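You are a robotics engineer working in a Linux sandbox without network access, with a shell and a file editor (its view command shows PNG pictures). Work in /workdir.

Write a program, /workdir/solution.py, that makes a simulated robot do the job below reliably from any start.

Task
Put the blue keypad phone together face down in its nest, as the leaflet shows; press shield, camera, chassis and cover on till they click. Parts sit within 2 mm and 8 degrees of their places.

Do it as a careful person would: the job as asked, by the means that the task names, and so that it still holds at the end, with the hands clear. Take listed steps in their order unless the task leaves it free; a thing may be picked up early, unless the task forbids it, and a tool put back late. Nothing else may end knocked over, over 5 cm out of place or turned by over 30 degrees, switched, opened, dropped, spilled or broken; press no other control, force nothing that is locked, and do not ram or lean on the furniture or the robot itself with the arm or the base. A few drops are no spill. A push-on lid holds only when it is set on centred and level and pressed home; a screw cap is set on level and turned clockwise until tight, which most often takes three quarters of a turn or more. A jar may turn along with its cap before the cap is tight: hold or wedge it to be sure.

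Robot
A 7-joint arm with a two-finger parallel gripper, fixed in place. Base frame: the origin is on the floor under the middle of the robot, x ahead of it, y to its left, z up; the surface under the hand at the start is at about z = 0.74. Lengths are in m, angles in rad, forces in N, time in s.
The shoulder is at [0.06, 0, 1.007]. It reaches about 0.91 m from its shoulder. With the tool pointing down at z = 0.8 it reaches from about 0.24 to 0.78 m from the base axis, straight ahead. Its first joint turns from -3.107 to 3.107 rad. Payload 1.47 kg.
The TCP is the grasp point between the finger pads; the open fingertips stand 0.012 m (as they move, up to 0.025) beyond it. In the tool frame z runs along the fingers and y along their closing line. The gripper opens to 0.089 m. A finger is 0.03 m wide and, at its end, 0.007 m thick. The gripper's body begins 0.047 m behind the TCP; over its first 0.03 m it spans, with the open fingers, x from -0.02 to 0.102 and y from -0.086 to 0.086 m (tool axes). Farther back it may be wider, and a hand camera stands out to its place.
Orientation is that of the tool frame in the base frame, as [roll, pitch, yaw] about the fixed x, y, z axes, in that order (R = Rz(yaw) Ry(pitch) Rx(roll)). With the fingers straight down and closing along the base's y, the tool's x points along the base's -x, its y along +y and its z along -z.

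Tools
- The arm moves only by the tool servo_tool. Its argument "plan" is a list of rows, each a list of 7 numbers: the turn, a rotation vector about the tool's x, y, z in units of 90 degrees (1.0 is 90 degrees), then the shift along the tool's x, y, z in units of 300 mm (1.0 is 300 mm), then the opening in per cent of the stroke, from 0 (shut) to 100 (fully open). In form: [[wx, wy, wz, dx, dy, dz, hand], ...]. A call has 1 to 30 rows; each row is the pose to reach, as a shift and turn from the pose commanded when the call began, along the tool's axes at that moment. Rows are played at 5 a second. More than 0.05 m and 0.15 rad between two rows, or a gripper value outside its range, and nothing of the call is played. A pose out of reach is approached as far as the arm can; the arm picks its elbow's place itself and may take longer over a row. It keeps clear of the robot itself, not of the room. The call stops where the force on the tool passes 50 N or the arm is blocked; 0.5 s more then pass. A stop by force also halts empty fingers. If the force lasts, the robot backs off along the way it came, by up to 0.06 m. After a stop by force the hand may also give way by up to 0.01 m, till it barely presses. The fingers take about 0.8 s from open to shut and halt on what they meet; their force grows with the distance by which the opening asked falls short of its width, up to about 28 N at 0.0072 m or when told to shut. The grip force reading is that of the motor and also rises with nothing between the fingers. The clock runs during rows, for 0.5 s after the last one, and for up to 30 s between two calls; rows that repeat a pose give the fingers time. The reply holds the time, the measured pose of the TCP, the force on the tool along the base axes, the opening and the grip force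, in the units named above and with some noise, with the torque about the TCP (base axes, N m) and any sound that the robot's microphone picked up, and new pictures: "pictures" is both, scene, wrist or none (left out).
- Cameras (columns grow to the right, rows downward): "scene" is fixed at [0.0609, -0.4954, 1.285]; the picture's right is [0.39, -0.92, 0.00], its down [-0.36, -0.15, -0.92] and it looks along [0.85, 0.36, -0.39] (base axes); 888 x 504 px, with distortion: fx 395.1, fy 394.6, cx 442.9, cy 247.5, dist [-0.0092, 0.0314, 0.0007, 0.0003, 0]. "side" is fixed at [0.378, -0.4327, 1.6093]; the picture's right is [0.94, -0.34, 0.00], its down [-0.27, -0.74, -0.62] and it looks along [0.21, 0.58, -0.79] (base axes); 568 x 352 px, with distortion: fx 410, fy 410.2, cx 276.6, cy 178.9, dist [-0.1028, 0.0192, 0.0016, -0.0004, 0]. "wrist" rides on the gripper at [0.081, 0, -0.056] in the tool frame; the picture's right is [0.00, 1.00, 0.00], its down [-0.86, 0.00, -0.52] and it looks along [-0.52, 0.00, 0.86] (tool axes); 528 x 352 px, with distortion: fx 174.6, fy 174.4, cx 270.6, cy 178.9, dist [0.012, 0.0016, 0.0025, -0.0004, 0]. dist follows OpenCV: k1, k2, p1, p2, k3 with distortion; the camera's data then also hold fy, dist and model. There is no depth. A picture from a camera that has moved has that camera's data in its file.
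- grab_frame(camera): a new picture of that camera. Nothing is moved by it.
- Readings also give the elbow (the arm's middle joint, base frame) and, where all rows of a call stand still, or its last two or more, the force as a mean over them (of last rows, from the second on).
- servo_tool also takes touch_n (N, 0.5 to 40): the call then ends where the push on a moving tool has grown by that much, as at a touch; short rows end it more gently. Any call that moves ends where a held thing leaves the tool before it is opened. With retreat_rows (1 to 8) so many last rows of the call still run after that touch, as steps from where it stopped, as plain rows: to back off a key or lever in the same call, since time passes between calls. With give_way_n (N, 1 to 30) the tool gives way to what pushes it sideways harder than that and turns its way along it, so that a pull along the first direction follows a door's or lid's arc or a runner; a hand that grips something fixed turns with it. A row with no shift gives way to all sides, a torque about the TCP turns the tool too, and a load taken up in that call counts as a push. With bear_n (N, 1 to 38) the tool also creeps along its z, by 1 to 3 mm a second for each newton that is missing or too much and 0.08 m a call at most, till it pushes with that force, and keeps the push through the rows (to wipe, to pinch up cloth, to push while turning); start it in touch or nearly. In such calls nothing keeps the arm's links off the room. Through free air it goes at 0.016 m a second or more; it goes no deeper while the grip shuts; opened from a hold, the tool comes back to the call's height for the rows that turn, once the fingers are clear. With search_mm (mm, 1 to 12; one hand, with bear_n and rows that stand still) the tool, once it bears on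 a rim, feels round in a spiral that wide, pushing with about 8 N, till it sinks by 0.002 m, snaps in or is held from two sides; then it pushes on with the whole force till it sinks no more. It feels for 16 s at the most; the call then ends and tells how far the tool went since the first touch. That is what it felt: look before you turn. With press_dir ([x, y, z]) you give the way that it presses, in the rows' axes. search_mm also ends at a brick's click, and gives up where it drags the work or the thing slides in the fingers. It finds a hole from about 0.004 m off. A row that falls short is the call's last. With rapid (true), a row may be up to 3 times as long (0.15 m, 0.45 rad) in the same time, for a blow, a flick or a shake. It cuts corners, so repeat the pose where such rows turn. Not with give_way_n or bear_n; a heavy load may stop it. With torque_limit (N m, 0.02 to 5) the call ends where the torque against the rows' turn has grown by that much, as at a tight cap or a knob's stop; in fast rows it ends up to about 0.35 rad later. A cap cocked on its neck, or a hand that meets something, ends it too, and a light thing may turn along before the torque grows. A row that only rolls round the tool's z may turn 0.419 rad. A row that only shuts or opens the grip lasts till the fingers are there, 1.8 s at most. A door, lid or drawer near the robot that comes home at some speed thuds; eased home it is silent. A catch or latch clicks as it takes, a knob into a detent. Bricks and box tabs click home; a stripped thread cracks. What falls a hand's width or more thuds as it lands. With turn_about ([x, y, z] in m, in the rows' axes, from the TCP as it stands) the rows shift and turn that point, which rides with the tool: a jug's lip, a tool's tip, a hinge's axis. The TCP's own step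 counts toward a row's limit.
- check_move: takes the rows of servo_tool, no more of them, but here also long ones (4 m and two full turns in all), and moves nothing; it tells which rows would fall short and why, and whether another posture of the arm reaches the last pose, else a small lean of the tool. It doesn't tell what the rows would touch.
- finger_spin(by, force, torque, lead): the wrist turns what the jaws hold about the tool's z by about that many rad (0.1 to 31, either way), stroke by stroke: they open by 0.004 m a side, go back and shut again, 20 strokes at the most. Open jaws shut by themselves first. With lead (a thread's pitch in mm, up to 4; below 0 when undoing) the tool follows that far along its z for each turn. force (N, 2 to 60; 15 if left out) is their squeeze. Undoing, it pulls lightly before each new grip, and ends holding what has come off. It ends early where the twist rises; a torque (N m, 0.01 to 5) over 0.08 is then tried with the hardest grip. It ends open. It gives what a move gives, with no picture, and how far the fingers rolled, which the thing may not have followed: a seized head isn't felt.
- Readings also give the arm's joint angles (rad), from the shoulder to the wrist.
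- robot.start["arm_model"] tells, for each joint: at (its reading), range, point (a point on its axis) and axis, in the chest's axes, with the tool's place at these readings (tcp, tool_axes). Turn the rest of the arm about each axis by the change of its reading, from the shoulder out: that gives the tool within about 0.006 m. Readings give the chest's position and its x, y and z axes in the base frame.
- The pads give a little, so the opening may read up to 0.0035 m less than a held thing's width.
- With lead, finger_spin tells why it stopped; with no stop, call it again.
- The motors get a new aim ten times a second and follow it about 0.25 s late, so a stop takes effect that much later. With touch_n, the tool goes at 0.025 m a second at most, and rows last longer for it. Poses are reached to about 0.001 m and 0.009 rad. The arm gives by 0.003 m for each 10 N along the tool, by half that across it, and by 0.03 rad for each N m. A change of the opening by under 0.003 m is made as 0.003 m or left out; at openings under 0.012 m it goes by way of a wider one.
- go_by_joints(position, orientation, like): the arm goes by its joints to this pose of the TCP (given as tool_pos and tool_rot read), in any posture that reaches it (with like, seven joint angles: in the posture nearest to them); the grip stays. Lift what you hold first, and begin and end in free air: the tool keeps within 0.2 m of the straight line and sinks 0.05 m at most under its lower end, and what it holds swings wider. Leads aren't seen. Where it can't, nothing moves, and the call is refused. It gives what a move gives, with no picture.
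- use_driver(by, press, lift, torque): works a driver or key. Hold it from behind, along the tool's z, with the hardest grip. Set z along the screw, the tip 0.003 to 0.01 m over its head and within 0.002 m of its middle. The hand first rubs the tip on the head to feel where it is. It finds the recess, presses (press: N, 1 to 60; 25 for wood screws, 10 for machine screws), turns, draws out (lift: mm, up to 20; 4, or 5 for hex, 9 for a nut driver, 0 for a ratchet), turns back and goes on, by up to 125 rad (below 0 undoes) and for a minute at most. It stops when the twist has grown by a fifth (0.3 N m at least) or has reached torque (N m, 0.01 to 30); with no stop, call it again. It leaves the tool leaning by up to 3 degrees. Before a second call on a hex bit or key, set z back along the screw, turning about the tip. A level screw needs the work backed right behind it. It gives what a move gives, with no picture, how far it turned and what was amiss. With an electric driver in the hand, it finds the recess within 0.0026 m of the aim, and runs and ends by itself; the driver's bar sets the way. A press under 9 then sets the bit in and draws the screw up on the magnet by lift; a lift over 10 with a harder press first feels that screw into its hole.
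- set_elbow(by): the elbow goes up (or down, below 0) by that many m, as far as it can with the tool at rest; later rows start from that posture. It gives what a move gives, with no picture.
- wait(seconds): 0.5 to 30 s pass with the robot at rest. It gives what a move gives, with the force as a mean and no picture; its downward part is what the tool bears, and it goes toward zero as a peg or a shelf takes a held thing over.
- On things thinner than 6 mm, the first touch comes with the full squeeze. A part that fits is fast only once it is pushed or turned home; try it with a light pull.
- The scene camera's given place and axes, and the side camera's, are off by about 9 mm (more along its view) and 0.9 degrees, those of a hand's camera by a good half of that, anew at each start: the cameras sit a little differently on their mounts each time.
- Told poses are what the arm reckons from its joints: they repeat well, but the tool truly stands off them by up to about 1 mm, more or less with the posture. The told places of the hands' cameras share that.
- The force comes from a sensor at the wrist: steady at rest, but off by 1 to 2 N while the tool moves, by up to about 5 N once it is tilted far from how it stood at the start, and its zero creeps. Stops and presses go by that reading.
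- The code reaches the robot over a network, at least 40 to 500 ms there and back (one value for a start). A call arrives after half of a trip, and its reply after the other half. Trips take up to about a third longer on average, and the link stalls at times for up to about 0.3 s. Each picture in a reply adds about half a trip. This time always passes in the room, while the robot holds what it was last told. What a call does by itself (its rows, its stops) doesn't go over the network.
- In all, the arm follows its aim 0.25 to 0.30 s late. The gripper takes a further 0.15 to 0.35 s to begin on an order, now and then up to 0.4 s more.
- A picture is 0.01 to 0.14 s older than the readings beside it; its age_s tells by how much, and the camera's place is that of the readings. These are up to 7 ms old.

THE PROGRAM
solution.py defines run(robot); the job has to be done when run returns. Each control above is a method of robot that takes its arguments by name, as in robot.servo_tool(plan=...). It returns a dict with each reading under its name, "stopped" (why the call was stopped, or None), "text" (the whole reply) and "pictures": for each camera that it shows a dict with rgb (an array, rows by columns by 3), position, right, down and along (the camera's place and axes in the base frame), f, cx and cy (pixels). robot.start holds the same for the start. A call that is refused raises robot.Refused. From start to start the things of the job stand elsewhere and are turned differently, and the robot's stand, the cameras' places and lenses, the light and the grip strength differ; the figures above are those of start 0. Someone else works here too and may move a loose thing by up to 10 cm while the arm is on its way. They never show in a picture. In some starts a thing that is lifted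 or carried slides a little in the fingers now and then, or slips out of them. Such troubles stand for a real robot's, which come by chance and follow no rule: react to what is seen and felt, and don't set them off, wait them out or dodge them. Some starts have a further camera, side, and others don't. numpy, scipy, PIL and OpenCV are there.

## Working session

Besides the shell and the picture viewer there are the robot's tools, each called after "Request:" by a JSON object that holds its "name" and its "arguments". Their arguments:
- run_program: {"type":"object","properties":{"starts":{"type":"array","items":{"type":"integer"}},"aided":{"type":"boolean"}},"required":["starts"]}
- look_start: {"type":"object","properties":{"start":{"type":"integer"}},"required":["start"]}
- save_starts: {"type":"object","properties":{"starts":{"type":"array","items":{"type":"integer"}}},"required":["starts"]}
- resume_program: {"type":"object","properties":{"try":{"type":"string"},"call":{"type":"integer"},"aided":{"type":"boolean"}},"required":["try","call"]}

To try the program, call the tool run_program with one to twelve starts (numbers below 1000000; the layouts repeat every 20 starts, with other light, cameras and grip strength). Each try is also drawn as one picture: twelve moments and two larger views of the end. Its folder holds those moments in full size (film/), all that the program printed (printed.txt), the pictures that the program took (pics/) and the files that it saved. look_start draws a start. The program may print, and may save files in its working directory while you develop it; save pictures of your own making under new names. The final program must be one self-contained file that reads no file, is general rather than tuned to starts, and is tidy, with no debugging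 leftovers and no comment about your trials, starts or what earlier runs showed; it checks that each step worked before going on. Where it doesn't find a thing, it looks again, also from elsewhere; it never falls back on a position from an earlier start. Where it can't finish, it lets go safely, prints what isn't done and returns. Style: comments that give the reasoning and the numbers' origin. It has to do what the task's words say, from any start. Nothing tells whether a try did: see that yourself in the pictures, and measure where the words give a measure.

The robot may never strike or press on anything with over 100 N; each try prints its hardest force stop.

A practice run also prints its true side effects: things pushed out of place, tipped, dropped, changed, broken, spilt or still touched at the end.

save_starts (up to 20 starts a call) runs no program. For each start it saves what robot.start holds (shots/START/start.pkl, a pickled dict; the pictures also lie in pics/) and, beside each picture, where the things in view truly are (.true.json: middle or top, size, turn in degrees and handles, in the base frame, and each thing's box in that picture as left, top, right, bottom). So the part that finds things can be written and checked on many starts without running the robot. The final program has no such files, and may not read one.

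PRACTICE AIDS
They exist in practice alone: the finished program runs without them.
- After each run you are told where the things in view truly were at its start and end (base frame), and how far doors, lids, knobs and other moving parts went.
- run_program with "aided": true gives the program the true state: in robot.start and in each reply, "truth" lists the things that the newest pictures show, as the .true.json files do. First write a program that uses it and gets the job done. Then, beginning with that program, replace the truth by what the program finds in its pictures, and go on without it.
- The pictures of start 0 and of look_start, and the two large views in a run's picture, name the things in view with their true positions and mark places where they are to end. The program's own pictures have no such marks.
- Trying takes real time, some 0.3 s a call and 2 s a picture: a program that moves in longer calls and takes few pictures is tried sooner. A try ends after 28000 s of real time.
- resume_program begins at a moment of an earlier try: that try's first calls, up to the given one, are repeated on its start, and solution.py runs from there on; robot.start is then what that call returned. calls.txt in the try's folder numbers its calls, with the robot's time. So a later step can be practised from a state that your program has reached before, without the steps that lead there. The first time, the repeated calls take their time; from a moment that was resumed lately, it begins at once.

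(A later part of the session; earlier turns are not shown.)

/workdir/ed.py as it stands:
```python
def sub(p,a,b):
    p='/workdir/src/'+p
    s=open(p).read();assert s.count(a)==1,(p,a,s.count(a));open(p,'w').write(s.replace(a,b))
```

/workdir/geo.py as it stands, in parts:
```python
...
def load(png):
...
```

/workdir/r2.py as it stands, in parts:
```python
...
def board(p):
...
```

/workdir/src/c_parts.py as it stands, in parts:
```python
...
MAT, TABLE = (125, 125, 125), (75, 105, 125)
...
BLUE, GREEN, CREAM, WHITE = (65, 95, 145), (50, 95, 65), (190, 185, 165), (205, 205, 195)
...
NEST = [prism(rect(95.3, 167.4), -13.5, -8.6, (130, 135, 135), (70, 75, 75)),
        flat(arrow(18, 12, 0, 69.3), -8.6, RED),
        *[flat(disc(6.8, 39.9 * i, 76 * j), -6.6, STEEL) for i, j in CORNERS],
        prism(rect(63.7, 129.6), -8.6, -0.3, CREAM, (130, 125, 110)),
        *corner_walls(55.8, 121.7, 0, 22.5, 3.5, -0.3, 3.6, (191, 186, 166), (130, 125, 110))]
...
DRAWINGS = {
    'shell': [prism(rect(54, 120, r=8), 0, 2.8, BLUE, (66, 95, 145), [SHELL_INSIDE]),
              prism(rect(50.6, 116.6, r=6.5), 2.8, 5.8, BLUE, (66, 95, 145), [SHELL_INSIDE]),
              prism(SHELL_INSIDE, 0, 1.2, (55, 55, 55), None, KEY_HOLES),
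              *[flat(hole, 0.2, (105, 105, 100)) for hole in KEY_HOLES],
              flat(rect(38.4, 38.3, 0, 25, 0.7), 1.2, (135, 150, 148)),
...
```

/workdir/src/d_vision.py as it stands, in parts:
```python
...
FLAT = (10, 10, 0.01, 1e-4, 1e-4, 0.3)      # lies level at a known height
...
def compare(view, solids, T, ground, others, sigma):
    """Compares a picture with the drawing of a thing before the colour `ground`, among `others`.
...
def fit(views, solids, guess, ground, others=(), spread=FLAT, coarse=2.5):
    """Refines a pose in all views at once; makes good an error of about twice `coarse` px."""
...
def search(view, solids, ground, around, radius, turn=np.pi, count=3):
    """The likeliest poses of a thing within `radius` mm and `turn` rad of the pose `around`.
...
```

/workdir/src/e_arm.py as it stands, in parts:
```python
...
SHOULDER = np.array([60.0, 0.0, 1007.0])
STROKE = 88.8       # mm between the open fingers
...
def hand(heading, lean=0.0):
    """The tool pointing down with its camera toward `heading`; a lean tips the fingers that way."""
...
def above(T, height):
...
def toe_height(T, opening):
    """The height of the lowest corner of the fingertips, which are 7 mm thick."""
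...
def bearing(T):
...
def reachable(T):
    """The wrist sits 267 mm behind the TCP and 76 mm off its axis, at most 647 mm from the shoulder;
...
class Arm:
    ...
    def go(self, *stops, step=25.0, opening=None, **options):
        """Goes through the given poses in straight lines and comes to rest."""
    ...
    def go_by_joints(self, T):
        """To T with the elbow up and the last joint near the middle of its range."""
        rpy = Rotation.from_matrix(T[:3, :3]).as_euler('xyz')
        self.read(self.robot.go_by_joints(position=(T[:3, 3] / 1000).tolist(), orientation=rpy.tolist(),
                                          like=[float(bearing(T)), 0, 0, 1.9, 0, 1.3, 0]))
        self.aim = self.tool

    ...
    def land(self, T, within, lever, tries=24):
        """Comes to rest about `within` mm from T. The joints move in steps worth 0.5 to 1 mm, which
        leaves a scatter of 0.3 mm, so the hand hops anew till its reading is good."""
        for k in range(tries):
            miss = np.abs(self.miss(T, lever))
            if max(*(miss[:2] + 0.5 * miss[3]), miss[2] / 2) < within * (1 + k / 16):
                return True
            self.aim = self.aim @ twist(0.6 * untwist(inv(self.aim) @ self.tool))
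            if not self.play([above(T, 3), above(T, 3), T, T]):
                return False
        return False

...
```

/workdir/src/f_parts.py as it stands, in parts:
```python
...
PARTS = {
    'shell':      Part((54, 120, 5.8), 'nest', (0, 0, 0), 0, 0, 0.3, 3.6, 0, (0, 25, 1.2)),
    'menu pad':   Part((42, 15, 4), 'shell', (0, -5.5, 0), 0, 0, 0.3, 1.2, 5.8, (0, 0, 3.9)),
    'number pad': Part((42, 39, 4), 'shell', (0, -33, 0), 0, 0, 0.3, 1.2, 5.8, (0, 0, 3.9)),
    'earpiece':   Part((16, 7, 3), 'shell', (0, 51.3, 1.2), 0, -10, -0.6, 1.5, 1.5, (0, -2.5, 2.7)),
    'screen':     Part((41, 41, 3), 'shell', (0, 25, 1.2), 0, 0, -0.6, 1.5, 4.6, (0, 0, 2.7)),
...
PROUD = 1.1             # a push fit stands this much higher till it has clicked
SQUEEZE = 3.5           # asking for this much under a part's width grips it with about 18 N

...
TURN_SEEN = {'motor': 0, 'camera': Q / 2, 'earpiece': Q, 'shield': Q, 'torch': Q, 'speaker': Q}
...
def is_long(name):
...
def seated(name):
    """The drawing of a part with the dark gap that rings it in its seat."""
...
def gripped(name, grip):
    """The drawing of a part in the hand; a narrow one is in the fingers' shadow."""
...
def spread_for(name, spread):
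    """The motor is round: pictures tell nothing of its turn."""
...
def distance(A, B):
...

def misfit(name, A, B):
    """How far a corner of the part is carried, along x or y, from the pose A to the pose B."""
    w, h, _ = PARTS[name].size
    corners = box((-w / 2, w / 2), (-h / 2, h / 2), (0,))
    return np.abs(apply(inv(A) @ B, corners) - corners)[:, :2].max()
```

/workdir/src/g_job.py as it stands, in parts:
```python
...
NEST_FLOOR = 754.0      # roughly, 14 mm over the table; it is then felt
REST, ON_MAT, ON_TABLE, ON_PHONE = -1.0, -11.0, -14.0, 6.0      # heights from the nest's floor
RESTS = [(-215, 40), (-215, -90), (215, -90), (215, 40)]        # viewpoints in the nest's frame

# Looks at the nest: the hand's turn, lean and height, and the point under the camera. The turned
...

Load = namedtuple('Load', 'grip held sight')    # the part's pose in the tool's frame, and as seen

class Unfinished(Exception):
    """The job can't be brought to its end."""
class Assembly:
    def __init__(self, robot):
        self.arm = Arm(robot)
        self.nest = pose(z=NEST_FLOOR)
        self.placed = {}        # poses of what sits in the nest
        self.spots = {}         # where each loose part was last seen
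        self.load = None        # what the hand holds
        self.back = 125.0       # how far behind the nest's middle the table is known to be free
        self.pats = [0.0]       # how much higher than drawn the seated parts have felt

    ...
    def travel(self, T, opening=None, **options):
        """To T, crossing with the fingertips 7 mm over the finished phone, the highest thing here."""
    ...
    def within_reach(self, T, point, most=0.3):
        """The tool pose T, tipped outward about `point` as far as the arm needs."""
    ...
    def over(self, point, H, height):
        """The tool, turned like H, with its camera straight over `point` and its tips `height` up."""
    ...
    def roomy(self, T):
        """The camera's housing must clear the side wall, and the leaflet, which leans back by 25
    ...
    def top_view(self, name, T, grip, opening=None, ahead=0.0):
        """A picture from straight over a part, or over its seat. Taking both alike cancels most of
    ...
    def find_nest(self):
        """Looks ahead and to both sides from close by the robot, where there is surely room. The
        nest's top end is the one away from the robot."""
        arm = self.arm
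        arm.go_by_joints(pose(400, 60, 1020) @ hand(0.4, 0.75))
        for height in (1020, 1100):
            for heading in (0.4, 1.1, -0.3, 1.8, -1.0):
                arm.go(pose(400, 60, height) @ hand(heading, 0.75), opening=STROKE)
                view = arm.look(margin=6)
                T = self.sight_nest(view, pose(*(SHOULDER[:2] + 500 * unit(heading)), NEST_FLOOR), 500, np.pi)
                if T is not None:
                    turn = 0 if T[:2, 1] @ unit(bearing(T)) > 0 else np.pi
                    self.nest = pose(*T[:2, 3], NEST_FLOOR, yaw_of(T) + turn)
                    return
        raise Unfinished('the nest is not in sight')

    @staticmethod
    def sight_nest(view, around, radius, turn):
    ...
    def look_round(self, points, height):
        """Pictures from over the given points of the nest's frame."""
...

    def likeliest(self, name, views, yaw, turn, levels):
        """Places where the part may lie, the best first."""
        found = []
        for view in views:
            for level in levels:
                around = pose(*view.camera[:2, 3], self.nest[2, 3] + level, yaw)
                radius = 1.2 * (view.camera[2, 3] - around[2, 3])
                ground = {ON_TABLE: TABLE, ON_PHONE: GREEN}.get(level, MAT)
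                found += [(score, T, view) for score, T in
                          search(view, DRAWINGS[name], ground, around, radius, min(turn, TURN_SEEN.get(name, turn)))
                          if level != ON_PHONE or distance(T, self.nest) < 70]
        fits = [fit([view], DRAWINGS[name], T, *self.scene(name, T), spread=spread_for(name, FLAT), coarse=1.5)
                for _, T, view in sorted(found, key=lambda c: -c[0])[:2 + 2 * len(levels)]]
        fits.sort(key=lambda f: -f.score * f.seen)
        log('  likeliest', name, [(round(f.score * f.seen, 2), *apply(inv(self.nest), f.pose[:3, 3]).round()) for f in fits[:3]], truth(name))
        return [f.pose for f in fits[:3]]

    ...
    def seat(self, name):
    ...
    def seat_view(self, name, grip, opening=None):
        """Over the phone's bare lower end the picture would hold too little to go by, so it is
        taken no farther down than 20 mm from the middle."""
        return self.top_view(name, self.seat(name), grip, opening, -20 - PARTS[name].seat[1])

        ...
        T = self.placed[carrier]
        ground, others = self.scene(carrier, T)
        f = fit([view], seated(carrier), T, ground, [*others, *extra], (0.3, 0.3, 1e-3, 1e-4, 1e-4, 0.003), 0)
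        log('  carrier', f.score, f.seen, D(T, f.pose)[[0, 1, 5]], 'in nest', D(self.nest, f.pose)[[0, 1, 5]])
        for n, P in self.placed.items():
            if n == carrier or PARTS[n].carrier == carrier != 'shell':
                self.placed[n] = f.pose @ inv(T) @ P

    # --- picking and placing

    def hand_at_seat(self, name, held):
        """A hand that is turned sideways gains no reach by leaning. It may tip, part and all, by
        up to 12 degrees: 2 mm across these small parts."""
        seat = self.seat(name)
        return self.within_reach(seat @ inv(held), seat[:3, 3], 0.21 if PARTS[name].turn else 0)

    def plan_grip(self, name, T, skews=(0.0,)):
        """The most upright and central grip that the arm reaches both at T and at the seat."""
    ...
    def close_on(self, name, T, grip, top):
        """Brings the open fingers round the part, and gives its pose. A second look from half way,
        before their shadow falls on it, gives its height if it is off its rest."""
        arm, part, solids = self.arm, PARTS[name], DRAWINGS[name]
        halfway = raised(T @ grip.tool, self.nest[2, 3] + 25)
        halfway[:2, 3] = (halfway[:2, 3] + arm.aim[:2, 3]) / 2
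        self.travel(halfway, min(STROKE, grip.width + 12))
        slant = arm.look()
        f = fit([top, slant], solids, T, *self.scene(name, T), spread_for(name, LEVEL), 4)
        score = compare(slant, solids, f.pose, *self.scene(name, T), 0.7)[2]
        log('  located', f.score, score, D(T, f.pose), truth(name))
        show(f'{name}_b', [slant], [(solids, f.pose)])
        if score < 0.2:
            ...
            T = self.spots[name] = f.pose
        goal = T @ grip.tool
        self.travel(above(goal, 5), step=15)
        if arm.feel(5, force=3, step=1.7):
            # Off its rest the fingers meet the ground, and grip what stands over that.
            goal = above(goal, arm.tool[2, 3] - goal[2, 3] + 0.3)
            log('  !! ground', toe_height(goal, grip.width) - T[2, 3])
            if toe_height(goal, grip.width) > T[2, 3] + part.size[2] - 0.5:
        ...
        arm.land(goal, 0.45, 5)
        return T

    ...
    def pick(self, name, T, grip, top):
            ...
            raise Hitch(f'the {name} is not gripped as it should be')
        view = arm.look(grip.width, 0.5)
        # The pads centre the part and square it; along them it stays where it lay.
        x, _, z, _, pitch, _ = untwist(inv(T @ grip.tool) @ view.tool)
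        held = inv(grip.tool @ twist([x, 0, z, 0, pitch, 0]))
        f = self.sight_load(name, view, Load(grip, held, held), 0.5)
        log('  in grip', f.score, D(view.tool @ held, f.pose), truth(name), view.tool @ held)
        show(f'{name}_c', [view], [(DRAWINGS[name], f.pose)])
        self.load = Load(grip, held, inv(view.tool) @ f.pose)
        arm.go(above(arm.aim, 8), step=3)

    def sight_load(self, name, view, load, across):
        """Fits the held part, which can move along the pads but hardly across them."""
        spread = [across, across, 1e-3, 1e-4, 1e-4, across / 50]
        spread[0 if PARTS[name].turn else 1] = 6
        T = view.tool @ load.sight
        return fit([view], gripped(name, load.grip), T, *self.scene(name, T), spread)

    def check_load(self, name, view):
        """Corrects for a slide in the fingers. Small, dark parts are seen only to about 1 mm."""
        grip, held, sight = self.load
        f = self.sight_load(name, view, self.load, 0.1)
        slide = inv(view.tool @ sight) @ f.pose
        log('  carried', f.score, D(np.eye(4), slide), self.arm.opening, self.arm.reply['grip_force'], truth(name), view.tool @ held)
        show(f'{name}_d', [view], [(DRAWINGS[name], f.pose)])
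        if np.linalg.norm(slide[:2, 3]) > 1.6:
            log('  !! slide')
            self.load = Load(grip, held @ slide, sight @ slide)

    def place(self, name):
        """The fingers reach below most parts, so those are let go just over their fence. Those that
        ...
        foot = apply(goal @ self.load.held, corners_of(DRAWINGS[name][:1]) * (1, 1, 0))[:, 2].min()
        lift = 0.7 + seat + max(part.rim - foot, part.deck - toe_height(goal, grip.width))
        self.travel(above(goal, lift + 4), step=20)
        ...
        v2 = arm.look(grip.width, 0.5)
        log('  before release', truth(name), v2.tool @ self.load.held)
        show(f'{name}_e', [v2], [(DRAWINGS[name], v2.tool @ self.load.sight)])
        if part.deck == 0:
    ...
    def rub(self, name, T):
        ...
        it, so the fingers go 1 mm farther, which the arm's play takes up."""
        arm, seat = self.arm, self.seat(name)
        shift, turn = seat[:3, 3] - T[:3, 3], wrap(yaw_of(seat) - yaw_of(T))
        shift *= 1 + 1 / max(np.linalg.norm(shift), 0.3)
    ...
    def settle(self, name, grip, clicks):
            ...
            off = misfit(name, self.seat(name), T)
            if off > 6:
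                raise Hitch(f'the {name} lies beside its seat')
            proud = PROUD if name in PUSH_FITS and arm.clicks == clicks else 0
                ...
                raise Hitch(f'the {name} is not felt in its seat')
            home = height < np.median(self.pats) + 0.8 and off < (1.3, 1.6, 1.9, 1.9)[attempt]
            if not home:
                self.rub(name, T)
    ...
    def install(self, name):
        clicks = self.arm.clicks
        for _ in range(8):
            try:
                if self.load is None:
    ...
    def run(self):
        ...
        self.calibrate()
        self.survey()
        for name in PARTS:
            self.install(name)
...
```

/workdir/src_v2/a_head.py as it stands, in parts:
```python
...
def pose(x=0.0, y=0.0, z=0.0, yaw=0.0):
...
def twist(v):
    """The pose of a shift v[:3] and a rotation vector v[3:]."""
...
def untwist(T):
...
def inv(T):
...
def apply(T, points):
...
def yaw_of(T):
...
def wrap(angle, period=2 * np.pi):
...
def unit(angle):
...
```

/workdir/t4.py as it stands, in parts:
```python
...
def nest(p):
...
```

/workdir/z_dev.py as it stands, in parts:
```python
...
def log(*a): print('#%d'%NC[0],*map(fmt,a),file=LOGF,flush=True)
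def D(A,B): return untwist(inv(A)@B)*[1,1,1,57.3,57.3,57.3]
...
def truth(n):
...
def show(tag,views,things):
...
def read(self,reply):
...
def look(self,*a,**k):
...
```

```bash
cd /workdir && cp -r src src_v3 && cat > e1.py <<'E'
from ed import sub
g='g_job.py'
sub(g,"""RESTS = [(-215, 40), (-215, -90), (215, -90), (215, 40)]        # viewpoints in the nest's frame
""","""
# Viewpoints in the nest's frame that take in the rests to its left and right.
STATION = [(-215, 80), (-215, -10), (-215, -100), (215, -100), (215, -10), (215, 80)]
""")
sub(g,"""Load = namedtuple('Load', 'grip held sight')    # the part's pose in the tool's frame, and as seen""",
"""Load = namedtuple('Load', 'grip held')          # held: the part's pose in the tool's frame""")
sub(g,"""        self.load = None        # what the hand holds
""","""        self.seat = None        # where the part in hand is to go
        self.load = None        # what the hand holds
""")
sub(g,"""                    self.nest = pose(*T[:2, 3], NEST_FLOOR, yaw_of(T) + turn)
                    return
""","""                    self.nest = pose(*T[:2, 3], NEST_FLOOR, yaw_of(T) + turn)
                    # Looking round may have twisted the upper arm; this sets the elbow upright.
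                    arm.go_by_joints(pose(*(SHOULDER[:2] + 520 * unit(bearing(T))), 900) @ hand(bearing(T)))
                    return
""")
s=open('src/'+g).read()
a=s.index("    def likeliest(");b=s.index("    # --- picking and placing")
s=s[:a]+'''    def matches(self, name, view, around, radius, turn, ground=MAT):
        """Poses of the part near `around`, each with its likeness: the mean of the search's score,
        which weighs hue, and the fit's, which weighs shape. From close by, true parts reach 0.6
        and look-alikes 0.5 at most."""
        solids, found = DRAWINGS[name], []
        for score, T in search(view, solids, ground, around, radius, min(turn, TURN_SEEN.get(name, turn))):
            if score > 0.25:
                f = fit([view], solids, T, *self.scene(name, T), spread_for(name, FLAT))
                found.append(((score + f.score * f.seen) / 2, name, f.pose))
        return found

    def scan(self, name, views, level, yaw, turn):
        """Matches anywhere in the pictures. Only what lies on the phone can be in the nest."""
        ground, found = {ON_TABLE: TABLE, ON_PHONE: GREEN}.get(level, MAT), []
        for view in views:
            around = pose(*view.camera[:2, 3], self.nest[2, 3] + level, yaw)
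            found += self.matches(name, view, around, 1.2 * (view.camera[2, 3] - around[2, 3]), turn, ground)
        return [m for m in found if covers(NEST, self.nest, m[2]) == (level == ON_PHONE)]

    def survey(self, height):
        """Finds the loose parts on their rests. The likeliest match claims its place first, so a
        detail of one part is not taken for another. Gives the pictures."""
        views, spots = self.look_round(STATION, height), {}
        found = [m for name in PARTS if name not in self.placed for m in
                 self.scan(name, views, REST, yaw_of(self.nest) + (Q if name == 'cover' else 0), 0.5)]
        for likeness, name, T in sorted(found, key=lambda m: -m[0]):
            if likeness > 0.48 and name not in spots and is_free(name, T, spots):
                spots[name] = T
                log('  spot', name, likeness, apply(inv(self.nest), T[:3, 3])[:2], T, truth(name), 'next', max([0] + [m[0] for m in found if m[1] == name and distance(m[2], T) > 10]))
        # The round motor is taken to lie like its neighbour.
        if 'motor' in spots:
            spots['motor'][:3, :3] = spots.get('torch', self.nest)[:3, :3]
        self.spots.update(spots)
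        # The leaflet stands at least 70 mm behind the last row of parts.
        self.back = max([self.back] + [(inv(self.nest) @ T)[1, 3] + 70 for T in spots.values()])
        return views

    def strays(self, name, views):
        """The three likeliest places of a part that has left its rest, turned any way."""
        others = {n: T for n, T in self.spots.items() if n not in self.placed}
        found = [m for level in (REST, ON_MAT, ON_TABLE, ON_PHONE)
                 for m in self.scan(name, views, level, yaw_of(self.spots[name]), np.pi)]
        places = []
        for likeness, _, T in sorted(found, key=lambda m: -m[0]):
            if likeness > 0.4 and is_free(name, T, others) and all(distance(T, P) > 8 for P in places):
                places.append(T)
                log('  stray', name, likeness, apply(inv(self.nest), T[:3, 3]), T, truth(name))
        return places[:3]

    def guesses(self, name):
        """Where to look for a part: where it was, round that, and then all over the station."""
        yield self.spots[name]
        x, y = np.clip((inv(self.nest) @ self.spots[name])[:2, 3], (-300, -300), (400, self.back - 50))
        yield from self.strays(name, self.look_round([(x, y + 20)], 60))
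        for height in (42, 110):
            views = self.survey(height) + self.look_round([(0, 80), (0, -100)], height)
            yield self.spots[name]
            yield from self.strays(name, views)

    def locate(self, name):
        """The part's pose, and a picture from over it."""
        for T in self.guesses(name):
            x, y = (inv(self.nest) @ T)[:2, 3]
            if not (-370 < x < 430 and y < self.back - 40):
                continue
            view = self.top_view(name, T, self.plan_grip(name, T), min(STROKE, PARTS[name].size[0] + 14))
            found = self.matches(name, view, T, 12, 0.3, self.scene(name, T)[0])
            likeness, _, T = max(found, key=lambda m: m[0], default=(0, name, T))
            log('==', name, likeness, T, truth(name))
            show(f'{name}_a', [view], [(DRAWINGS[name], T)])
            if likeness > 0.52:
                self.spots[name] = T
                return T, view
        raise Unfinished(f'the {name} is not in sight')

    def seat_view(self, name, grip, opening=None):
        """Over the phone's bare lower end the picture would hold too little to go by, so it is
        taken no farther down than 20 mm from the middle."""
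        return self.top_view(name, self.seat, grip, opening, -20 - PARTS[name].seat[1])

    def follow(self, name, view, extra=()):
        """Follows the phone, which shifts in its nest, and then sets the seat by its carrier alone.
        That last fit has less to go by, so it is held close and not kept."""
        carrier = PARTS[name].carrier
        if carrier == 'nest':
            return
        shell, whole = self.placed['shell'], []
        for n, P in self.placed.items():
            M = inv(shell) @ P
            whole += [s._replace(outlines=[o @ M[:2, :2].T + M[:2, 3] for o in s.outlines],
                                 z0=s.z0 + M[2, 3], z1=s.z1 + M[2, 3]) for s in seated(n)]
        f = fit([view], whole, shell, TABLE, [(NEST, self.nest), *extra], (1, 1, 1e-3, 1e-4, 1e-4, 0.01), 1.5)
        log('  whole', f.score, f.seen, D(shell, f.pose)[[0, 1, 5]], 'in nest', D(self.nest, f.pose)[[0, 1, 5]])
        if f.score < 0.25:
            return
        self.placed = {n: f.pose @ inv(shell) @ P for n, P in self.placed.items()}
        T = self.placed[carrier]
        ground, others = self.scene(carrier, T)
        f = fit([view], seated(carrier), T, ground, [*others, *extra], (0.3, 0.3, 1e-3, 1e-4, 1e-4, 0.003), 0)
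        log('  carrier', f.score, f.seen, D(T, f.pose)[[0, 1, 5]])
        self.seat = f.pose @ pose(*PARTS[name].seat)

'''+s[b:]
s=s.replace('self.seat(name)','self.seat')
open('src/'+g,'w').write(s)
sub(g,"""        seat = self.seat
        return self.within_reach(seat @ inv(held), seat[:3, 3], 0.21 if PARTS[name].turn else 0)""",
"""        return self.within_reach(self.seat @ inv(held), self.seat[:3, 3], 0.21 if PARTS[name].turn else 0)""")
sub(g,"""        goal = T @ grip.tool
        self.travel(above(goal, 5), step=15)
""","""        goal = T @ grip.tool
        if covers(NEST, self.nest, T) and 'board' in self.placed:
            # Lower down, the fingers would take hold of a fence and lift the board.
            goal = above(goal, max(0, self.nest[2, 3] + 7.1 - toe_height(goal, grip.width)))
        self.travel(above(goal, 5), step=15)
""")
s=open('src/'+g).read()
a=s.index("        view = arm.look(grip.width, 0.5)\n        # The pads centre");b=s.index("    def place(")
s=s[:a]+'''        # The pads centre the part and square it; along them it stays where it lay.
        view = arm.look(grip.width, 0.5)
        x, _, z, _, pitch, _ = untwist(inv(T @ grip.tool) @ view.tool)
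        self.load = Load(grip, inv(grip.tool @ twist([x, 0, z, 0, pitch, 0])))
        log('  in grip', truth(name), view.tool @ self.load.held)
        show(f'{name}_c', [view], [(DRAWINGS[name], view.tool @ self.load.held)])
        arm.go(above(arm.aim, 8), step=3)

    def check_load(self, name, view):
        """Corrects for a slide along the pads. Between the fingers a part is seen only to about
        1.5 mm, so a slide must be larger than that, and fit clearly better."""
        grip, held = self.load
        solids, T, axis = gripped(name, grip), view.tool @ held, 0 if PARTS[name].turn else 1
        scene, spread = self.scene(name, T), [0.1, 0.1, 1e-3, 1e-4, 1e-4, 0.002]
        spread[axis] = 6
        f = max((fit([view], solids, T @ pose(*(slide * np.eye(2)[axis])), *scene, spread, 1.5)
                 for slide in (-6, -3, 0, 3, 6)), key=lambda f: f.score)
        unmoved = compare(view, solids, T, *scene, 0.7)[2]
        log('  carried', f.score, unmoved, D(T, f.pose), self.arm.opening, self.arm.reply['grip_force'], truth(name), T)
        show(f'{name}_d', [view], [(DRAWINGS[name], f.pose)])
        if distance(T, f.pose) > 2 and f.score > max(0.5, unmoved + 0.15):
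            log('  !! slide')
            self.load = Load(grip, inv(view.tool) @ f.pose)

'''+s[b:]
open('src/'+g,'w').write(s)
sub(g,"lift = 0.7 + seat + max(","lift = 1.0 + seat + max(")
sub(g,"v2.tool @ self.load.sight","v2.tool @ self.load.held")
sub(g,"""        arm, seat = self.arm, self.seat
        shift, turn = seat[:3, 3] - T[:3, 3], wrap(yaw_of(seat) - yaw_of(T))""","""        arm = self.arm
        shift, turn = self.seat[:3, 3] - T[:3, 3], wrap(yaw_of(self.seat) - yaw_of(T))""")
sub(g,"            if off > 6:\n","            if off > RUBBED:\n")
sub(g,"""            home = height < np.median(self.pats) + 0.8 and off < (1.3, 1.6, 1.9, 1.9)[attempt]
""","""            # A part that a rub does not move and that lies low is in, and only seen amiss.
            allowed = 1.3 + attempt * (0.6 if is_long(name) else 0.3)
            home = height < np.median(self.pats) + 0.8 and off < allowed
""")
sub(g,"""        clicks = self.arm.clicks
        for _ in range(8):
""","""        part, clicks = PARTS[name], self.arm.clicks
        self.seat = self.placed.get(part.carrier, self.nest) @ pose(*part.seat)
        for _ in range(8):
""")
sub(g,"""        self.survey()
        for name""","""        self.spots = dict.fromkeys(PARTS, self.nest @ pose(0, -150, REST))
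        self.survey(42)
        for name""")
sub('f_parts.py',"SQUEEZE = 3.5 ","RUBBED = 8.0            # a part this near its seat is rubbed in; one farther off is picked up anew\nSQUEEZE = 3.5 ")
sub('f_parts.py',"def misfit(",'''def covers(solids, P, T):
    """Whether the middle of T lies within the outline of a drawing at P."""
    return bool((np.abs((inv(P) @ T)[:2, 3]) < solids[0].outlines[0].max(0) + 2).all())


def is_free(name, T, spots):
    """Whether the part could lie at T, with the others at their spots."""
    return not any(covers(DRAWINGS[n], P, T) or covers(DRAWINGS[name], T, P)
                   for n, P in spots.items() if n != name)


def misfit(''')
sub('e_arm.py',"[above(T, 3), above(T, 3), T, T]","[above(T, 3), above(T, 3), above(T, 1), T, T]")
sub('e_arm.py',"like=[float(bearing(T)), 0, 0, 1.9, 0, 1.3, 0]","like=[float(bearing(T)), 0.1, 0, 1.8, 0, 1.4, 0]")
E
python e1.py && python build.py z_dev.py && cat > t17.py <<'E'
from dev2 import *
N=pickle.load(open('nests.pkl','rb'))
for s in range(20):
    j=Assembly.__new__(Assembly);j.nest=above(N[s],1);j.back=125;j.arm=types.SimpleNamespace(mount=pose(86,0,-65),mount_error=np.eye(4))
    o=[]
    for h in (42,110):
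      for x,y in STATION+[(0,80),(0,-100)]:
        T=j.over(apply(j.nest,(x,y,0)),j.nest@hand(Q,.3),h)
        if not(reachable(T) and j.roomy(T)): o.append((h,x,y,reachable(T),j.roomy(T)))
    print(s,o)
E
python t17.py
```

```text
built ['/workdir/src/a_head.py', '/workdir/src/b_shapes.py', '/workdir/src/c_parts.py', '/workdir/src/d_vision.py', '/workdir/src/e_arm.py', '/workdir/src/f_parts.py', '/workdir/src/g_job.py', '/workdir/z_dev.py']
0 []
1 []
2 []
3 []
4 []
5 []
6 []
7 []
8 []
9 []
10 []
11 []
12 []
13 []
14 []
15 []
16 []
17 []
18 []
19 []
```

Request:
{"name": "run_program", "arguments": {"starts": [24,27,36,39,20,23], "aided": true}}

```text
start 24: the program ran to its end; ended at 1033 s after 586 calls; force stops 0; side effects: none; picture: runs/018_start24/film.png
truly, at the start (base frame, m): blue front shell middle [0.282, 0.555, 0.756], turned -42.0 degrees; white number pad middle [0.58, 0.466, 0.755], turned -26.0 degrees; green menu pad middle [0.452, 0.361, 0.755], turned -26.0 degrees; long green board middle [0.152, 0.673, 0.754], turned -42.0 degrees; small screen module middle [0.513, 0.499, 0.754], turned -26.0 degrees; black earpiece middle [0.481, 0.428, 0.754], turned -26.0 degrees; white torch module middle [0.577, 0.382, 0.755], turned -26.0 degrees; coin motor middle [0.623, 0.36, 0.755], turned -26.0 degrees; ringer speaker middle [0.52, 0.329, 0.755], turned -26.0 degrees; yellow sim card middle [0.584, 0.297, 0.753], turned -26.0 degrees; small grey battery middle [0.366, 0.658, 0.756], turned -42.0 degrees; steel board shield middle [0.65, 0.432, 0.755], turned -26.0 degrees; square camera middle [0.529, 0.405, 0.755], turned -26.0 degrees; rear chassis middle [0.217, 0.614, 0.757], turned -42.0 degrees; blue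 battery cover middle [0.269, 0.746, 0.756], turned 48.0 degrees; module rest middle [0.554, 0.399, 0.746], turned -26.0 degrees
truly, at the end (base frame, m): blue front shell middle [0.418, 0.555, 0.757], turned -45.0 degrees; white number pad middle [0.395, 0.532, 0.756], turned -45.0 degrees; green menu pad middle [0.415, 0.552, 0.756], turned -45.0 degrees; long green board middle [0.419, 0.556, 0.76], turned -45.0 degrees; small screen module middle [0.437, 0.573, 0.757], turned -45.0 degrees; white torch module middle [0.463, 0.579, 0.762], turned -45.0 degrees; coin motor middle [0.441, 0.6, 0.761], turned -53.0 degrees; ringer speaker middle [0.386, 0.523, 0.762], turned -45.0 degrees; yellow sim card middle [0.412, 0.549, 0.76], turned -45.0 degrees; small grey battery middle [0.412, 0.549, 0.765], turned -45.0 degrees; steel board shield middle [0.438, 0.575, 0.761], turned -45.0 degrees; rear chassis middle [0.418, 0.555, 0.761], turned -45.0 degrees; blue battery cover middle [0.418, 0.555, 0.766], turned -45.0 degrees; module rest middle [0.554, 0.399, 0.746], turned -26.0 degrees; housing rest middle [0.254, 0.655, 0.746], turned -42.0 degrees; leaflet middle [0.602, 0.744, 0.873], turned -47.0 degrees
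cover: stopped in row 7: the held thing left the tool; the commanded pose is now the measured one; trying again

start 27: the program ran to its end; ended at 1258 s after 584 calls; force stops 0; side effects: none; picture: runs/018_start27/film.png
truly, at the start (base frame, m): blue front shell middle [0.412, 0.55, 0.756], turned -38.0 degrees; white number pad middle [0.73, 0.337, 0.755], turned -56.0 degrees; green menu pad middle [0.567, 0.312, 0.755], turned -56.0 degrees; long green board middle [0.272, 0.658, 0.754], turned -38.0 degrees; small screen module middle [0.689, 0.399, 0.754], turned -56.0 degrees; white torch module middle [0.685, 0.267, 0.755], turned -56.0 degrees; coin motor middle [0.714, 0.224, 0.755], turned -56.0 degrees; ringer speaker middle [0.609, 0.25, 0.755], turned -56.0 degrees; yellow sim card middle [0.649, 0.19, 0.753], turned -56.0 degrees; small grey battery middle [0.487, 0.66, 0.756], turned -38.0 degrees; steel board shield middle [0.773, 0.273, 0.755], turned -56.0 degrees; rear chassis middle [0.342, 0.604, 0.757], turned -38.0 degrees; blue battery cover middle [0.384, 0.74, 0.756], turned 52.0 degrees; housing rest middle [0.376, 0.647, 0.746], turned -38.0 degrees
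truly, at the end (base frame, m): blue front shell middle [0.524, 0.45, 0.757], turned -45.0 degrees; white number pad middle [0.5, 0.426, 0.756], turned -45.0 degrees; green menu pad middle [0.52, 0.446, 0.756], turned -45.0 degrees; long green board middle [0.524, 0.45, 0.76], turned -45.0 degrees; small screen module middle [0.542, 0.468, 0.757], turned -45.0 degrees; white torch module middle [0.568, 0.472, 0.762], turned -45.0 degrees; coin motor middle [0.547, 0.493, 0.761], turned -44.0 degrees; ringer speaker middle [0.491, 0.417, 0.762], turned -45.0 degrees; yellow sim card middle [0.517, 0.444, 0.76], turned -45.0 degrees; small grey battery middle [0.518, 0.443, 0.765], turned -45.0 degrees; steel board shield middle [0.543, 0.469, 0.761], turned -45.0 degrees; rear chassis middle [0.524, 0.45, 0.761], turned -45.0 degrees; blue battery cover middle [0.524, 0.45, 0.766], turned -45.0 degrees; module rest middle [0.673, 0.293, 0.746], turned -56.0 degrees; housing rest middle [0.376, 0.648, 0.746], turned -38.0 degrees; leaflet middle [0.732, 0.658, 0.873], turned -45.0 degrees

start 36: the program ran to its end; ended at 780 s after 357 calls; force stops 0; side effects: none; picture: runs/018_start36/film.png
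truly, at the start (base frame, m): blue front shell middle [0.307, 0.593, 0.756], turned -40.0 degrees; white number pad middle [0.597, 0.351, 0.755], turned -59.0 degrees; green menu pad middle [0.433, 0.334, 0.755], turned -59.0 degrees; long green board middle [0.173, 0.707, 0.754], turned -40.0 degrees; small screen module middle [0.559, 0.415, 0.754], turned -59.0 degrees; black earpiece middle [0.494, 0.374, 0.754], turned -59.0 degrees; white torch module middle [0.549, 0.283, 0.755], turned -59.0 degrees; coin motor middle [0.575, 0.238, 0.755], turned -59.0 degrees; ringer speaker middle [0.472, 0.269, 0.755], turned -59.0 degrees; yellow sim card middle [0.509, 0.208, 0.753], turned -59.0 degrees; small grey battery middle [0.387, 0.7, 0.756], turned -40.0 degrees; steel board shield middle [0.637, 0.285, 0.755], turned -59.0 degrees; square camera middle [0.521, 0.328, 0.755], turned -59.0 degrees; rear chassis middle [0.24, 0.65, 0.757], turned -40.0 degrees; blue battery cover middle [0.288, 0.784, 0.756], turned 50.0 degrees; housing rest middle [0.275, 0.692, 0.746], turned -40.0 degrees
truly, at the end (base frame, m): blue front shell middle [0.454, 0.52, 0.757], turned -45.0 degrees; white number pad middle [0.43, 0.497, 0.756], turned -45.0 degrees; green menu pad middle [0.45, 0.517, 0.756], turned -45.0 degrees; long green board middle [0.454, 0.52, 0.76], turned -45.0 degrees; small screen module middle [0.471, 0.538, 0.757], turned -45.0 degrees; white torch module middle [0.545, 0.291, 0.755], turned -60.0 degrees; coin motor middle [0.571, 0.246, 0.755], turned -59.0 degrees; ringer speaker middle [0.467, 0.279, 0.755], turned -59.0 degrees; yellow sim card middle [0.502, 0.219, 0.753], turned -60.0 degrees; small grey battery middle [0.387,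 0.7, 0.756], turned -40.0 degrees; steel board shield middle [0.634, 0.292, 0.755], turned -60.0 degrees; square camera middle [0.514, 0.342, 0.75], turned -65.0 degrees; rear chassis middle [0.24, 0.65, 0.757], turned -40.0 degrees; blue battery cover middle [0.288, 0.784, 0.756], turned 50.0 degrees; module rest middle [0.536, 0.316, 0.746], turned -60.0 degrees; ribbed rest middle [0.822, 0.181, 0.745], turned -45.0 degrees
camera: stopped in row 5: the held thing left the tool; the commanded pose is now the measured one; trying again
camera: the fingers do not get round the camera; trying again
camera: the fingers do not get round the camera; trying again
camera: the fingers do not get round the camera; trying again
camera: the camera is not gripped as it should be; trying again
camera: the camera is not gripped as it should be; trying again
camera: the camera is not gripped as it should be; trying again
camera: the camera is not gripped as it should be; trying again
Not done: the camera would not go into its seat. Still to be fitted: camera, shield, motor, torch, SIM, speaker, chassis, battery, cover

start 39: the program ran to its end; ended at 1278 s after 632 calls; force stops 0; side effects: none; picture: runs/018_start39/film.png
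truly, at the start (base frame, m): blue front shell middle [0.265, 0.547, 0.756], turned -61.0 degrees; white number pad middle [0.621, 0.41, 0.755], turned -45.0 degrees; green menu pad middle [0.466, 0.353, 0.755], turned -45.0 degrees; long green board middle [0.179, 0.7, 0.754], turned -61.0 degrees; small screen module middle [0.568, 0.463, 0.754], turned -45.0 degrees; black earpiece middle [0.515, 0.407, 0.754], turned -45.0 degrees; white torch module middle [0.59, 0.332, 0.755], turned -45.0 degrees; coin motor middle [0.627, 0.296, 0.755], turned -45.0 degrees; ringer speaker middle [0.519, 0.3, 0.755], turned -45.0 degrees; yellow sim card middle [0.57, 0.25, 0.753], turned -45.0 degrees; small grey battery middle [0.377, 0.619, 0.756], turned -61.0 degrees; steel board shield middle [0.676, 0.356, 0.755], turned -45.0 degrees; square camera middle [0.552, 0.37, 0.755], turned -45.0 degrees; rear chassis middle [0.222, 0.623, 0.757], turned -61.0 degrees; blue battery cover middle [0.313, 0.732, 0.756], turned 29.0 degrees; housing rest middle [0.27, 0.65, 0.746], turned -61.0 degrees
truly, at the end (base frame, m): blue front shell middle [0.489, 0.556, 0.757], turned -45.0 degrees; white number pad middle [0.465, 0.532, 0.756], turned -45.0 degrees; green menu pad middle [0.485, 0.552, 0.756], turned -45.0 degrees; long green board middle [0.489, 0.555, 0.76], turned -45.0 degrees; small screen module middle [0.506, 0.573, 0.757], turned -45.0 degrees; black earpiece middle [0.525, 0.592, 0.757], turned -45.0 degrees; white torch module middle [0.532, 0.578, 0.762], turned -45.0 degrees; coin motor middle [0.511, 0.599, 0.761], turned -47.0 degrees; ringer speaker middle [0.456, 0.523, 0.762], turned -45.0 degrees; yellow sim card middle [0.482, 0.549,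 0.76], turned -45.0 degrees; small grey battery middle [0.397, 0.6, 0.749], turned 122.0 degrees; steel board shield middle [0.508, 0.575, 0.761], turned -45.0 degrees; square camera middle [0.522, 0.589, 0.762], turned -44.0 degrees; rear chassis middle [0.489, 0.556, 0.761], turned -45.0 degrees; blue battery cover middle [0.309, 0.737, 0.756], turned 30.0 degrees; housing rest middle [0.266, 0.655, 0.746], turned -60.0 degrees
camera: stopped in row 5: the held thing left the tool; the commanded pose is now the measured one; trying again
motor: stopped in row 9: the held thing left the tool; the commanded pose is now the measured one; trying again
chassis: stopped in row 12: the held thing left the tool; the commanded pose is now the measured one; trying again
chassis: stopped in row 6: the held thing left the tool; the commanded pose is now the measured one; trying again
chassis: the fingers do not get round the chassis; trying again
battery: the fingers do not get round the battery; trying again
battery: the fingers do not get round the battery; trying again
battery: the fingers do not get round the battery; trying again
battery: the fingers do not get round the battery; trying again
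battery: the fingers do not get round the battery; trying again
battery: the fingers do not get round the battery; trying again
battery: the fingers do not get round the battery; trying again
battery: the fingers do not get round the battery; trying again
Not done: the battery would not go into its seat. Still to be fitted: battery, cover

start 20: the program ran to its end; ended at 1141 s after 569 calls; force stops 0; side effects: none; picture: runs/018_start20/film.png
truly, at the start (base frame, m): blue front shell middle [0.614, 0.213, 0.756], turned -86.0 degrees; white number pad middle [0.716, -0.116, 0.755], turned -106.0 degrees; green menu pad middle [0.591, -0.007, 0.755], turned -106.0 degrees; long green board middle [0.601, 0.388, 0.754], turned -86.0 degrees; small screen module middle [0.737, -0.044, 0.754], turned -106.0 degrees; black earpiece middle [0.662, -0.024, 0.754], turned -106.0 degrees; white torch module middle [0.633, -0.126, 0.755], turned -106.0 degrees; coin motor middle [0.619, -0.176, 0.755], turned -106.0 degrees; ringer speaker middle [0.571, -0.079, 0.755], turned -106.0 degrees; yellow sim card middle [0.551, -0.148, 0.753], turned -106.0 degrees; small grey battery middle [0.746, 0.23, 0.756], turned -86.0 degrees; steel board shield middle [0.695, -0.19, 0.755], turned -106.0 degrees; square camera middle [0.648, -0.075, 0.755], turned -106.0 degrees; rear chassis middle [0.607, 0.3, 0.757], turned -86.0 degrees; blue battery cover middle [0.736, 0.36, 0.756], turned 4.0 degrees; housing rest middle [0.662, 0.304, 0.746], turned -86.0 degrees
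truly, at the end (base frame, m): blue front shell middle [0.639, 0.097, 0.757], turned -90.0 degrees; white number pad middle [0.605, 0.097, 0.756], turned -90.0 degrees; green menu pad middle [0.633, 0.097, 0.756], turned -90.0 degrees; long green board middle [0.639, 0.097, 0.76], turned -90.0 degrees; small screen module middle [0.663, 0.097, 0.757], turned -90.0 degrees; black earpiece middle [0.69, 0.096, 0.757], turned -91.0 degrees; white torch module middle [0.686, 0.082, 0.762], turned -90.0 degrees; coin motor middle [0.686, 0.111, 0.761], turned -80.0 degrees; ringer speaker middle [0.593, 0.096, 0.762], turned -90.0 degrees; yellow sim card middle [0.63, 0.096, 0.76], turned -90.0 degrees; small grey battery middle [0.629, 0.097, 0.765], turned -90.0 degrees; steel board shield middle [0.666, 0.097, 0.761], turned -90.0 degrees; square camera middle [0.686, 0.097, 0.762], turned -90.0 degrees; rear chassis middle [0.639, 0.097, 0.761], turned -90.0 degrees; blue battery cover middle [0.639, 0.097, 0.766], turned -90.0 degrees; module rest middle [0.646, -0.101, 0.746], turned -106.0 degrees

start 23: the program ran to its end; ended at 1595 s after 699 calls; force stops 0; side effects: none; picture: runs/018_start23/film.png
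truly, at the start (base frame, m): blue front shell middle [0.583, 0.22, 0.756], turned -90.0 degrees; white number pad middle [0.729, -0.087, 0.755], turned -77.0 degrees; green menu pad middle [0.567, -0.053, 0.755], turned -77.0 degrees; long green board middle [0.583, 0.396, 0.754], turned -90.0 degrees; small screen module middle [0.712, -0.014, 0.754], turned -77.0 degrees; black earpiece middle [0.637, -0.033, 0.754], turned -77.0 degrees; white torch module middle [0.661, -0.136, 0.755], turned -77.0 degrees; ringer speaker middle [0.584, -0.126, 0.755], turned -77.0 degrees; yellow sim card middle [0.6, -0.196, 0.753], turned -77.0 degrees; small grey battery middle [0.716, 0.228, 0.756], turned -90.0 degrees; steel board shield middle [0.746, -0.162, 0.755], turned -77.0 degrees; rear chassis middle [0.583, 0.308, 0.757], turned -90.0 degrees; blue battery cover middle [0.716, 0.358, 0.756], turned 0.0 degrees; housing rest middle [0.638, 0.308, 0.746], turned -90.0 degrees
truly, at the end (base frame, m): blue front shell middle [0.639, 0.096, 0.757], turned -90.0 degrees; white number pad middle [0.605, 0.097, 0.756], turned -90.0 degrees; green menu pad middle [0.633, 0.097, 0.756], turned -90.0 degrees; long green board middle [0.639, 0.096, 0.76], turned -90.0 degrees; small screen module middle [0.664, 0.097, 0.757], turned -90.0 degrees; black earpiece middle [0.69, 0.097, 0.757], turned -90.0 degrees; white torch module middle [0.685, 0.082, 0.762], turned -90.0 degrees; ringer speaker middle [0.592, 0.096, 0.762], turned -90.0 degrees; yellow sim card middle [0.63, 0.097, 0.76], turned -90.0 degrees; small grey battery middle [0.63, 0.097, 0.765], turned -90.0 degrees; steel board shield middle [0.666, 0.096, 0.761], turned -90.0 degrees; rear chassis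 middle [0.639, 0.096, 0.761], turned -90.0 degrees; blue battery cover middle [0.639, 0.096, 0.766], turned -90.0 degrees; module rest middle [0.66, -0.108, 0.746], turned -77.0 degrees; housing rest middle [0.638, 0.308, 0.746], turned -90.0 degrees; leaflet middle [0.923, 0.172, 0.873], turned -87.0 degrees
earpiece: the earpiece lies beside its seat; trying again
earpiece: the earpiece is not gripped as it should be; trying again
earpiece: the earpiece is not gripped as it should be; trying again
cover: the cover does not go home; trying again
```

```bash
cd /workdir && sed -n '/INSTALL camera/,$p' runs/018_start36/log.txt | cut -c1-220 | head -70
```

```text
#222 #### INSTALL camera t=467 cpu=55 ['joint angles: [0.993, 0.726, -0.082, 1.522, 0.065, 0.897, 1.674]'] [-0. -0.  0. -0. -0.  0.]
#222 grip camera 0 -8 0.00
#224   whole 0.60 1.00 [ 0.31 -0.28 -0.13] in nest [ 0.38 -1.1  -0.3 ]
#224   carrier 0.74 1.00 [-0.04 -0.04  0.03]
#224 grip camera 0 -8 0.00
#226 == camera 0.80 [521.43 329.24 753.36 -59.87°] TRUE [521, 328] yaw -59.0 tilt 0 z [753, 758]
#226 grip camera 0 -8 0.00
#228   located 0.85 0.85 [ 0.01  0.   -0.44 -0.   -0.    0.47] TRUE [521, 328] yaw -59.0 tilt 0 z [753, 758]
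#233   gripped 9.10 18.40 [-0.4  0.4 -0.2] [-0.21 -0.3   0.28  0.05]
#234   in grip TRUE [521, 328] yaw -59.0 tilt 0 z [753, 758] [521.34 329.39 753.36 -59.78°]
#236 STOP stopped in row 5: the held thing left the tool; the commanded pose is now the measured one
#236   !! Hitch stopped in row 5: the held thing left the tool; the commanded pose is now the measured one TRUE [515, 338] yaw -71.0 tilt 90 z [746, 755]
#238 grip camera 0 -8 0.00
#240   whole 0.59 1.00 [ 0.21 -0.08  0.04] in nest [ 0.59 -1.18 -0.26]
#240   carrier 0.74 1.00 [-0.06 -0.02  0.04]
#240 grip camera 0 -8 0.00
#242 == camera 0.34 [492.66 376.69 753.36 -60.09°] TRUE [515, 338] yaw -71.0 tilt 90 z [746, 755]
#244   stray camera 0.69 [-4.51 26.31  6.  ] [469.00 542.91 760.36 -47.13°] TRUE [515, 338] yaw -71.0 tilt 90 z [746, 755]
#244   stray camera 0.53 [172.83 -84.21  -1.  ] [516.36 339.38 753.36 -53.12°] TRUE [515, 338] yaw -71.0 tilt 90 z [746, 755]
#244   stray camera 0.44 [ 178.32 -156.2    -1.  ] [469.36 284.57 753.36 -63.55°] TRUE [515, 338] yaw -71.0 tilt 90 z [746, 755]
#244   stray camera 0.44 [ 8.85 25.81  6.  ] [478.10 533.11 760.36 -21.30°] TRUE [515, 338] yaw -71.0 tilt 90 z [746, 755]
#244   stray camera 0.43 [276.69 -31.08  -1.  ] [627.38 303.57 753.36 -47.19°] TRUE [515, 338] yaw -71.0 tilt 90 z [746, 755]
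#244 grip camera 0 -8 0.00
#246 == camera 0.45 [469.20 547.87 760.36 -68.74°] TRUE [515, 338] yaw -71.0 tilt 90 z [746, 755]
#246 grip camera 0 -8 0.00
#248 == camera 0.55 [514.93 340.31 753.36 -64.95°] TRUE [515, 338] yaw -71.0 tilt 90 z [746, 755]
#248 grip camera 0 -8 0.00
#250   located 0.63 0.56 [-0.09  0.01 -5.23 -0.   -0.   -0.66] TRUE [515, 338] yaw -71.0 tilt 90 z [746, 755]
#252   !! ground 5.60
#252   !! Hitch the fingers do not get round the camera TRUE [515, 338] yaw -133.0 tilt 90 z [746, 755]
#254 grip camera 0 -8 0.00
#256   whole 0.60 1.00 [-0.18  0.05 -0.04] in nest [ 0.41 -1.12 -0.3 ]
#256   carrier 0.75 1.00 [-0.04 -0.02  0.04]
#256 grip camera 0 -8 0.00
#258 == camera 0.53 [515.05 340.14 748.13 -70.76°] TRUE [515, 338] yaw -71.0 tilt 90 z [746, 755]
#258 grip camera 0 -8 0.00
#260   located 0.55 0.46 [-0.03  0.04 -1.15 -0.   -0.    0.98] TRUE [515, 338] yaw -71.0 tilt 90 z [746, 755]
#262   !! ground 5.80
#262   !! Hitch the fingers do not get round the camera TRUE [515, 338] yaw -102.0 tilt 90 z [746, 755]
#264 grip camera 0 -8 0.00
#266   whole 0.64 1.00 [0.02 0.34 0.05] in nest [ 0.43 -0.78 -0.25]
#266   carrier 0.76 1.00 [-0.02 -0.    0.06]
#266 grip camera 0 -8 0.00
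#268 == camera 0.45 [515.31 339.42 748.13 -77.67°] TRUE [515, 338] yaw -71.0 tilt 90 z [746, 755]
#270   stray camera 0.72 [-4.98 24.66  6.  ] [467.50 542.07 760.36 -49.69°] TRUE [515, 338] yaw -71.0 tilt 90 z [746, 755]
#270   stray camera 0.66 [175.07 -85.54  -1.  ] [517.00 336.86 753.36 -55.42°] TRUE [515, 338] yaw -71.0 tilt 90 z [746, 755]
#270   stray camera 0.48 [ 6.3  24.05  6.  ] [475.05 533.66 760.36 -38.98°] TRUE [515, 338] yaw -71.0 tilt 90 z [746, 755]
#270   stray camera 0.43 [277.39 -31.52  -1.  ] [627.57 302.76 753.36 -75.01°] TRUE [515, 338] yaw -71.0 tilt 90 z [746, 755]
#270   stray camera 0.42 [ 276.87 -109.14   -1.  ] [572.34 248.22 753.36 -70.40°] TRUE [515, 338] yaw -71.0 tilt 90 z [746, 755]
#270 grip camera 0 -8 0.00
#272 == camera 0.44 [467.49 544.07 760.36 -46.07°] TRUE [515, 338] yaw -71.0 tilt 90 z [746, 755]
#272 grip camera 0 -8 0.00
#274 == camera 0.51 [515.03 340.13 753.36 -68.68°] TRUE [515, 338] yaw -71.0 tilt 90 z [746, 755]
#274 grip camera 0 -8 0.00
#276 == camera 0.49 [468.39 544.23 760.36 -45.09°] TRUE [515, 338] yaw -71.0 tilt 90 z [746, 755]
#288   spot torch 0.85 [ 234.9  -100.77] [548.56 283.80 753.36 -59.36°] TRUE [549, 283] yaw -59.0 tilt 0 z [753, 758] next 0.49
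#288   spot speaker 0.84 [ 190.03 -164.72] [471.63 270.27 753.36 -58.75°] TRUE [472, 269] yaw -59.0 tilt 0 z [753, 757] next 0.44
#288   spot chassis 0.80 [-243.57  -59.27] [239.38 651.31 753.36 -40.36°] TRUE [240, 650] yaw -40.0 tilt 0 z [753, 761] next 0.38
#288   spot battery 0.74 [-174.37   79.52] [386.43 700.60 753.36 -40.47°] TRUE [387, 700] yaw -40.0 tilt 0 z [753, 758] next 0.44
#288   spot camera 0.74 [175.5  -86.11] [516.90 336.15 753.36 -59.42°] TRUE [515, 338] yaw -71.0 tilt 90 z [746, 755] next 0.59
#288   spot cover 0.66 [-303.98   68.97] [287.28 784.73 753.36 49.52°] TRUE [288, 784] yaw 50.0 tilt 0 z [753, 759] next 0.25
#288   spot shield 0.64 [296.29 -36.66] [637.30 285.77 753.36 -59.21°] TRUE [637, 285] yaw -59.0 tilt 0 z [753, 756] next 0.51
#288   spot motor 0.62 [ 285.4  -113.23] [575.49 239.30 753.36 -44.97°] TRUE [575, 238] yaw -59.0 tilt 0 z [753, 757] next 0.46
#288   spot SIM 0.60 [ 259.94 -182.11] [508.79 208.56 753.36 -59.33°] TRUE [509, 208] yaw -59.0 tilt 0 z [753, 754] next 0
#292 grip camera 0 -8 0.00
#294 == camera 0.51 [516.49 336.40 753.36 -65.92°] TRUE [515, 338] yaw -71.0 tilt 90 z [746, 755]
#294   stray camera 0.75 [173.01 -85.21 -11.  ] [515.78 338.54 743.36 -59.01°] TRUE [515, 338] yaw -71.0 tilt 90 z [746, 755]
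#294   stray camera 0.61 [ 281.58 -102.97   -1.  ] [580.03 249.25 753.36 -26.72°] TRUE [515, 338] yaw -71.0 tilt 90 z [746, 755]
#294   stray camera 0.54 [183.05 -85.04 -14.  ] [523.00 331.57 740.36 -51.42°] TRUE [515, 338] yaw -71.0 tilt 90 z [746, 755]
#294   stray camera 0.53 [-9.   18.62  6.  ] [460.39 540.63 760.36 -20.20°] TRUE [515, 338] yaw -71.0 tilt 90 z [746, 755]
```

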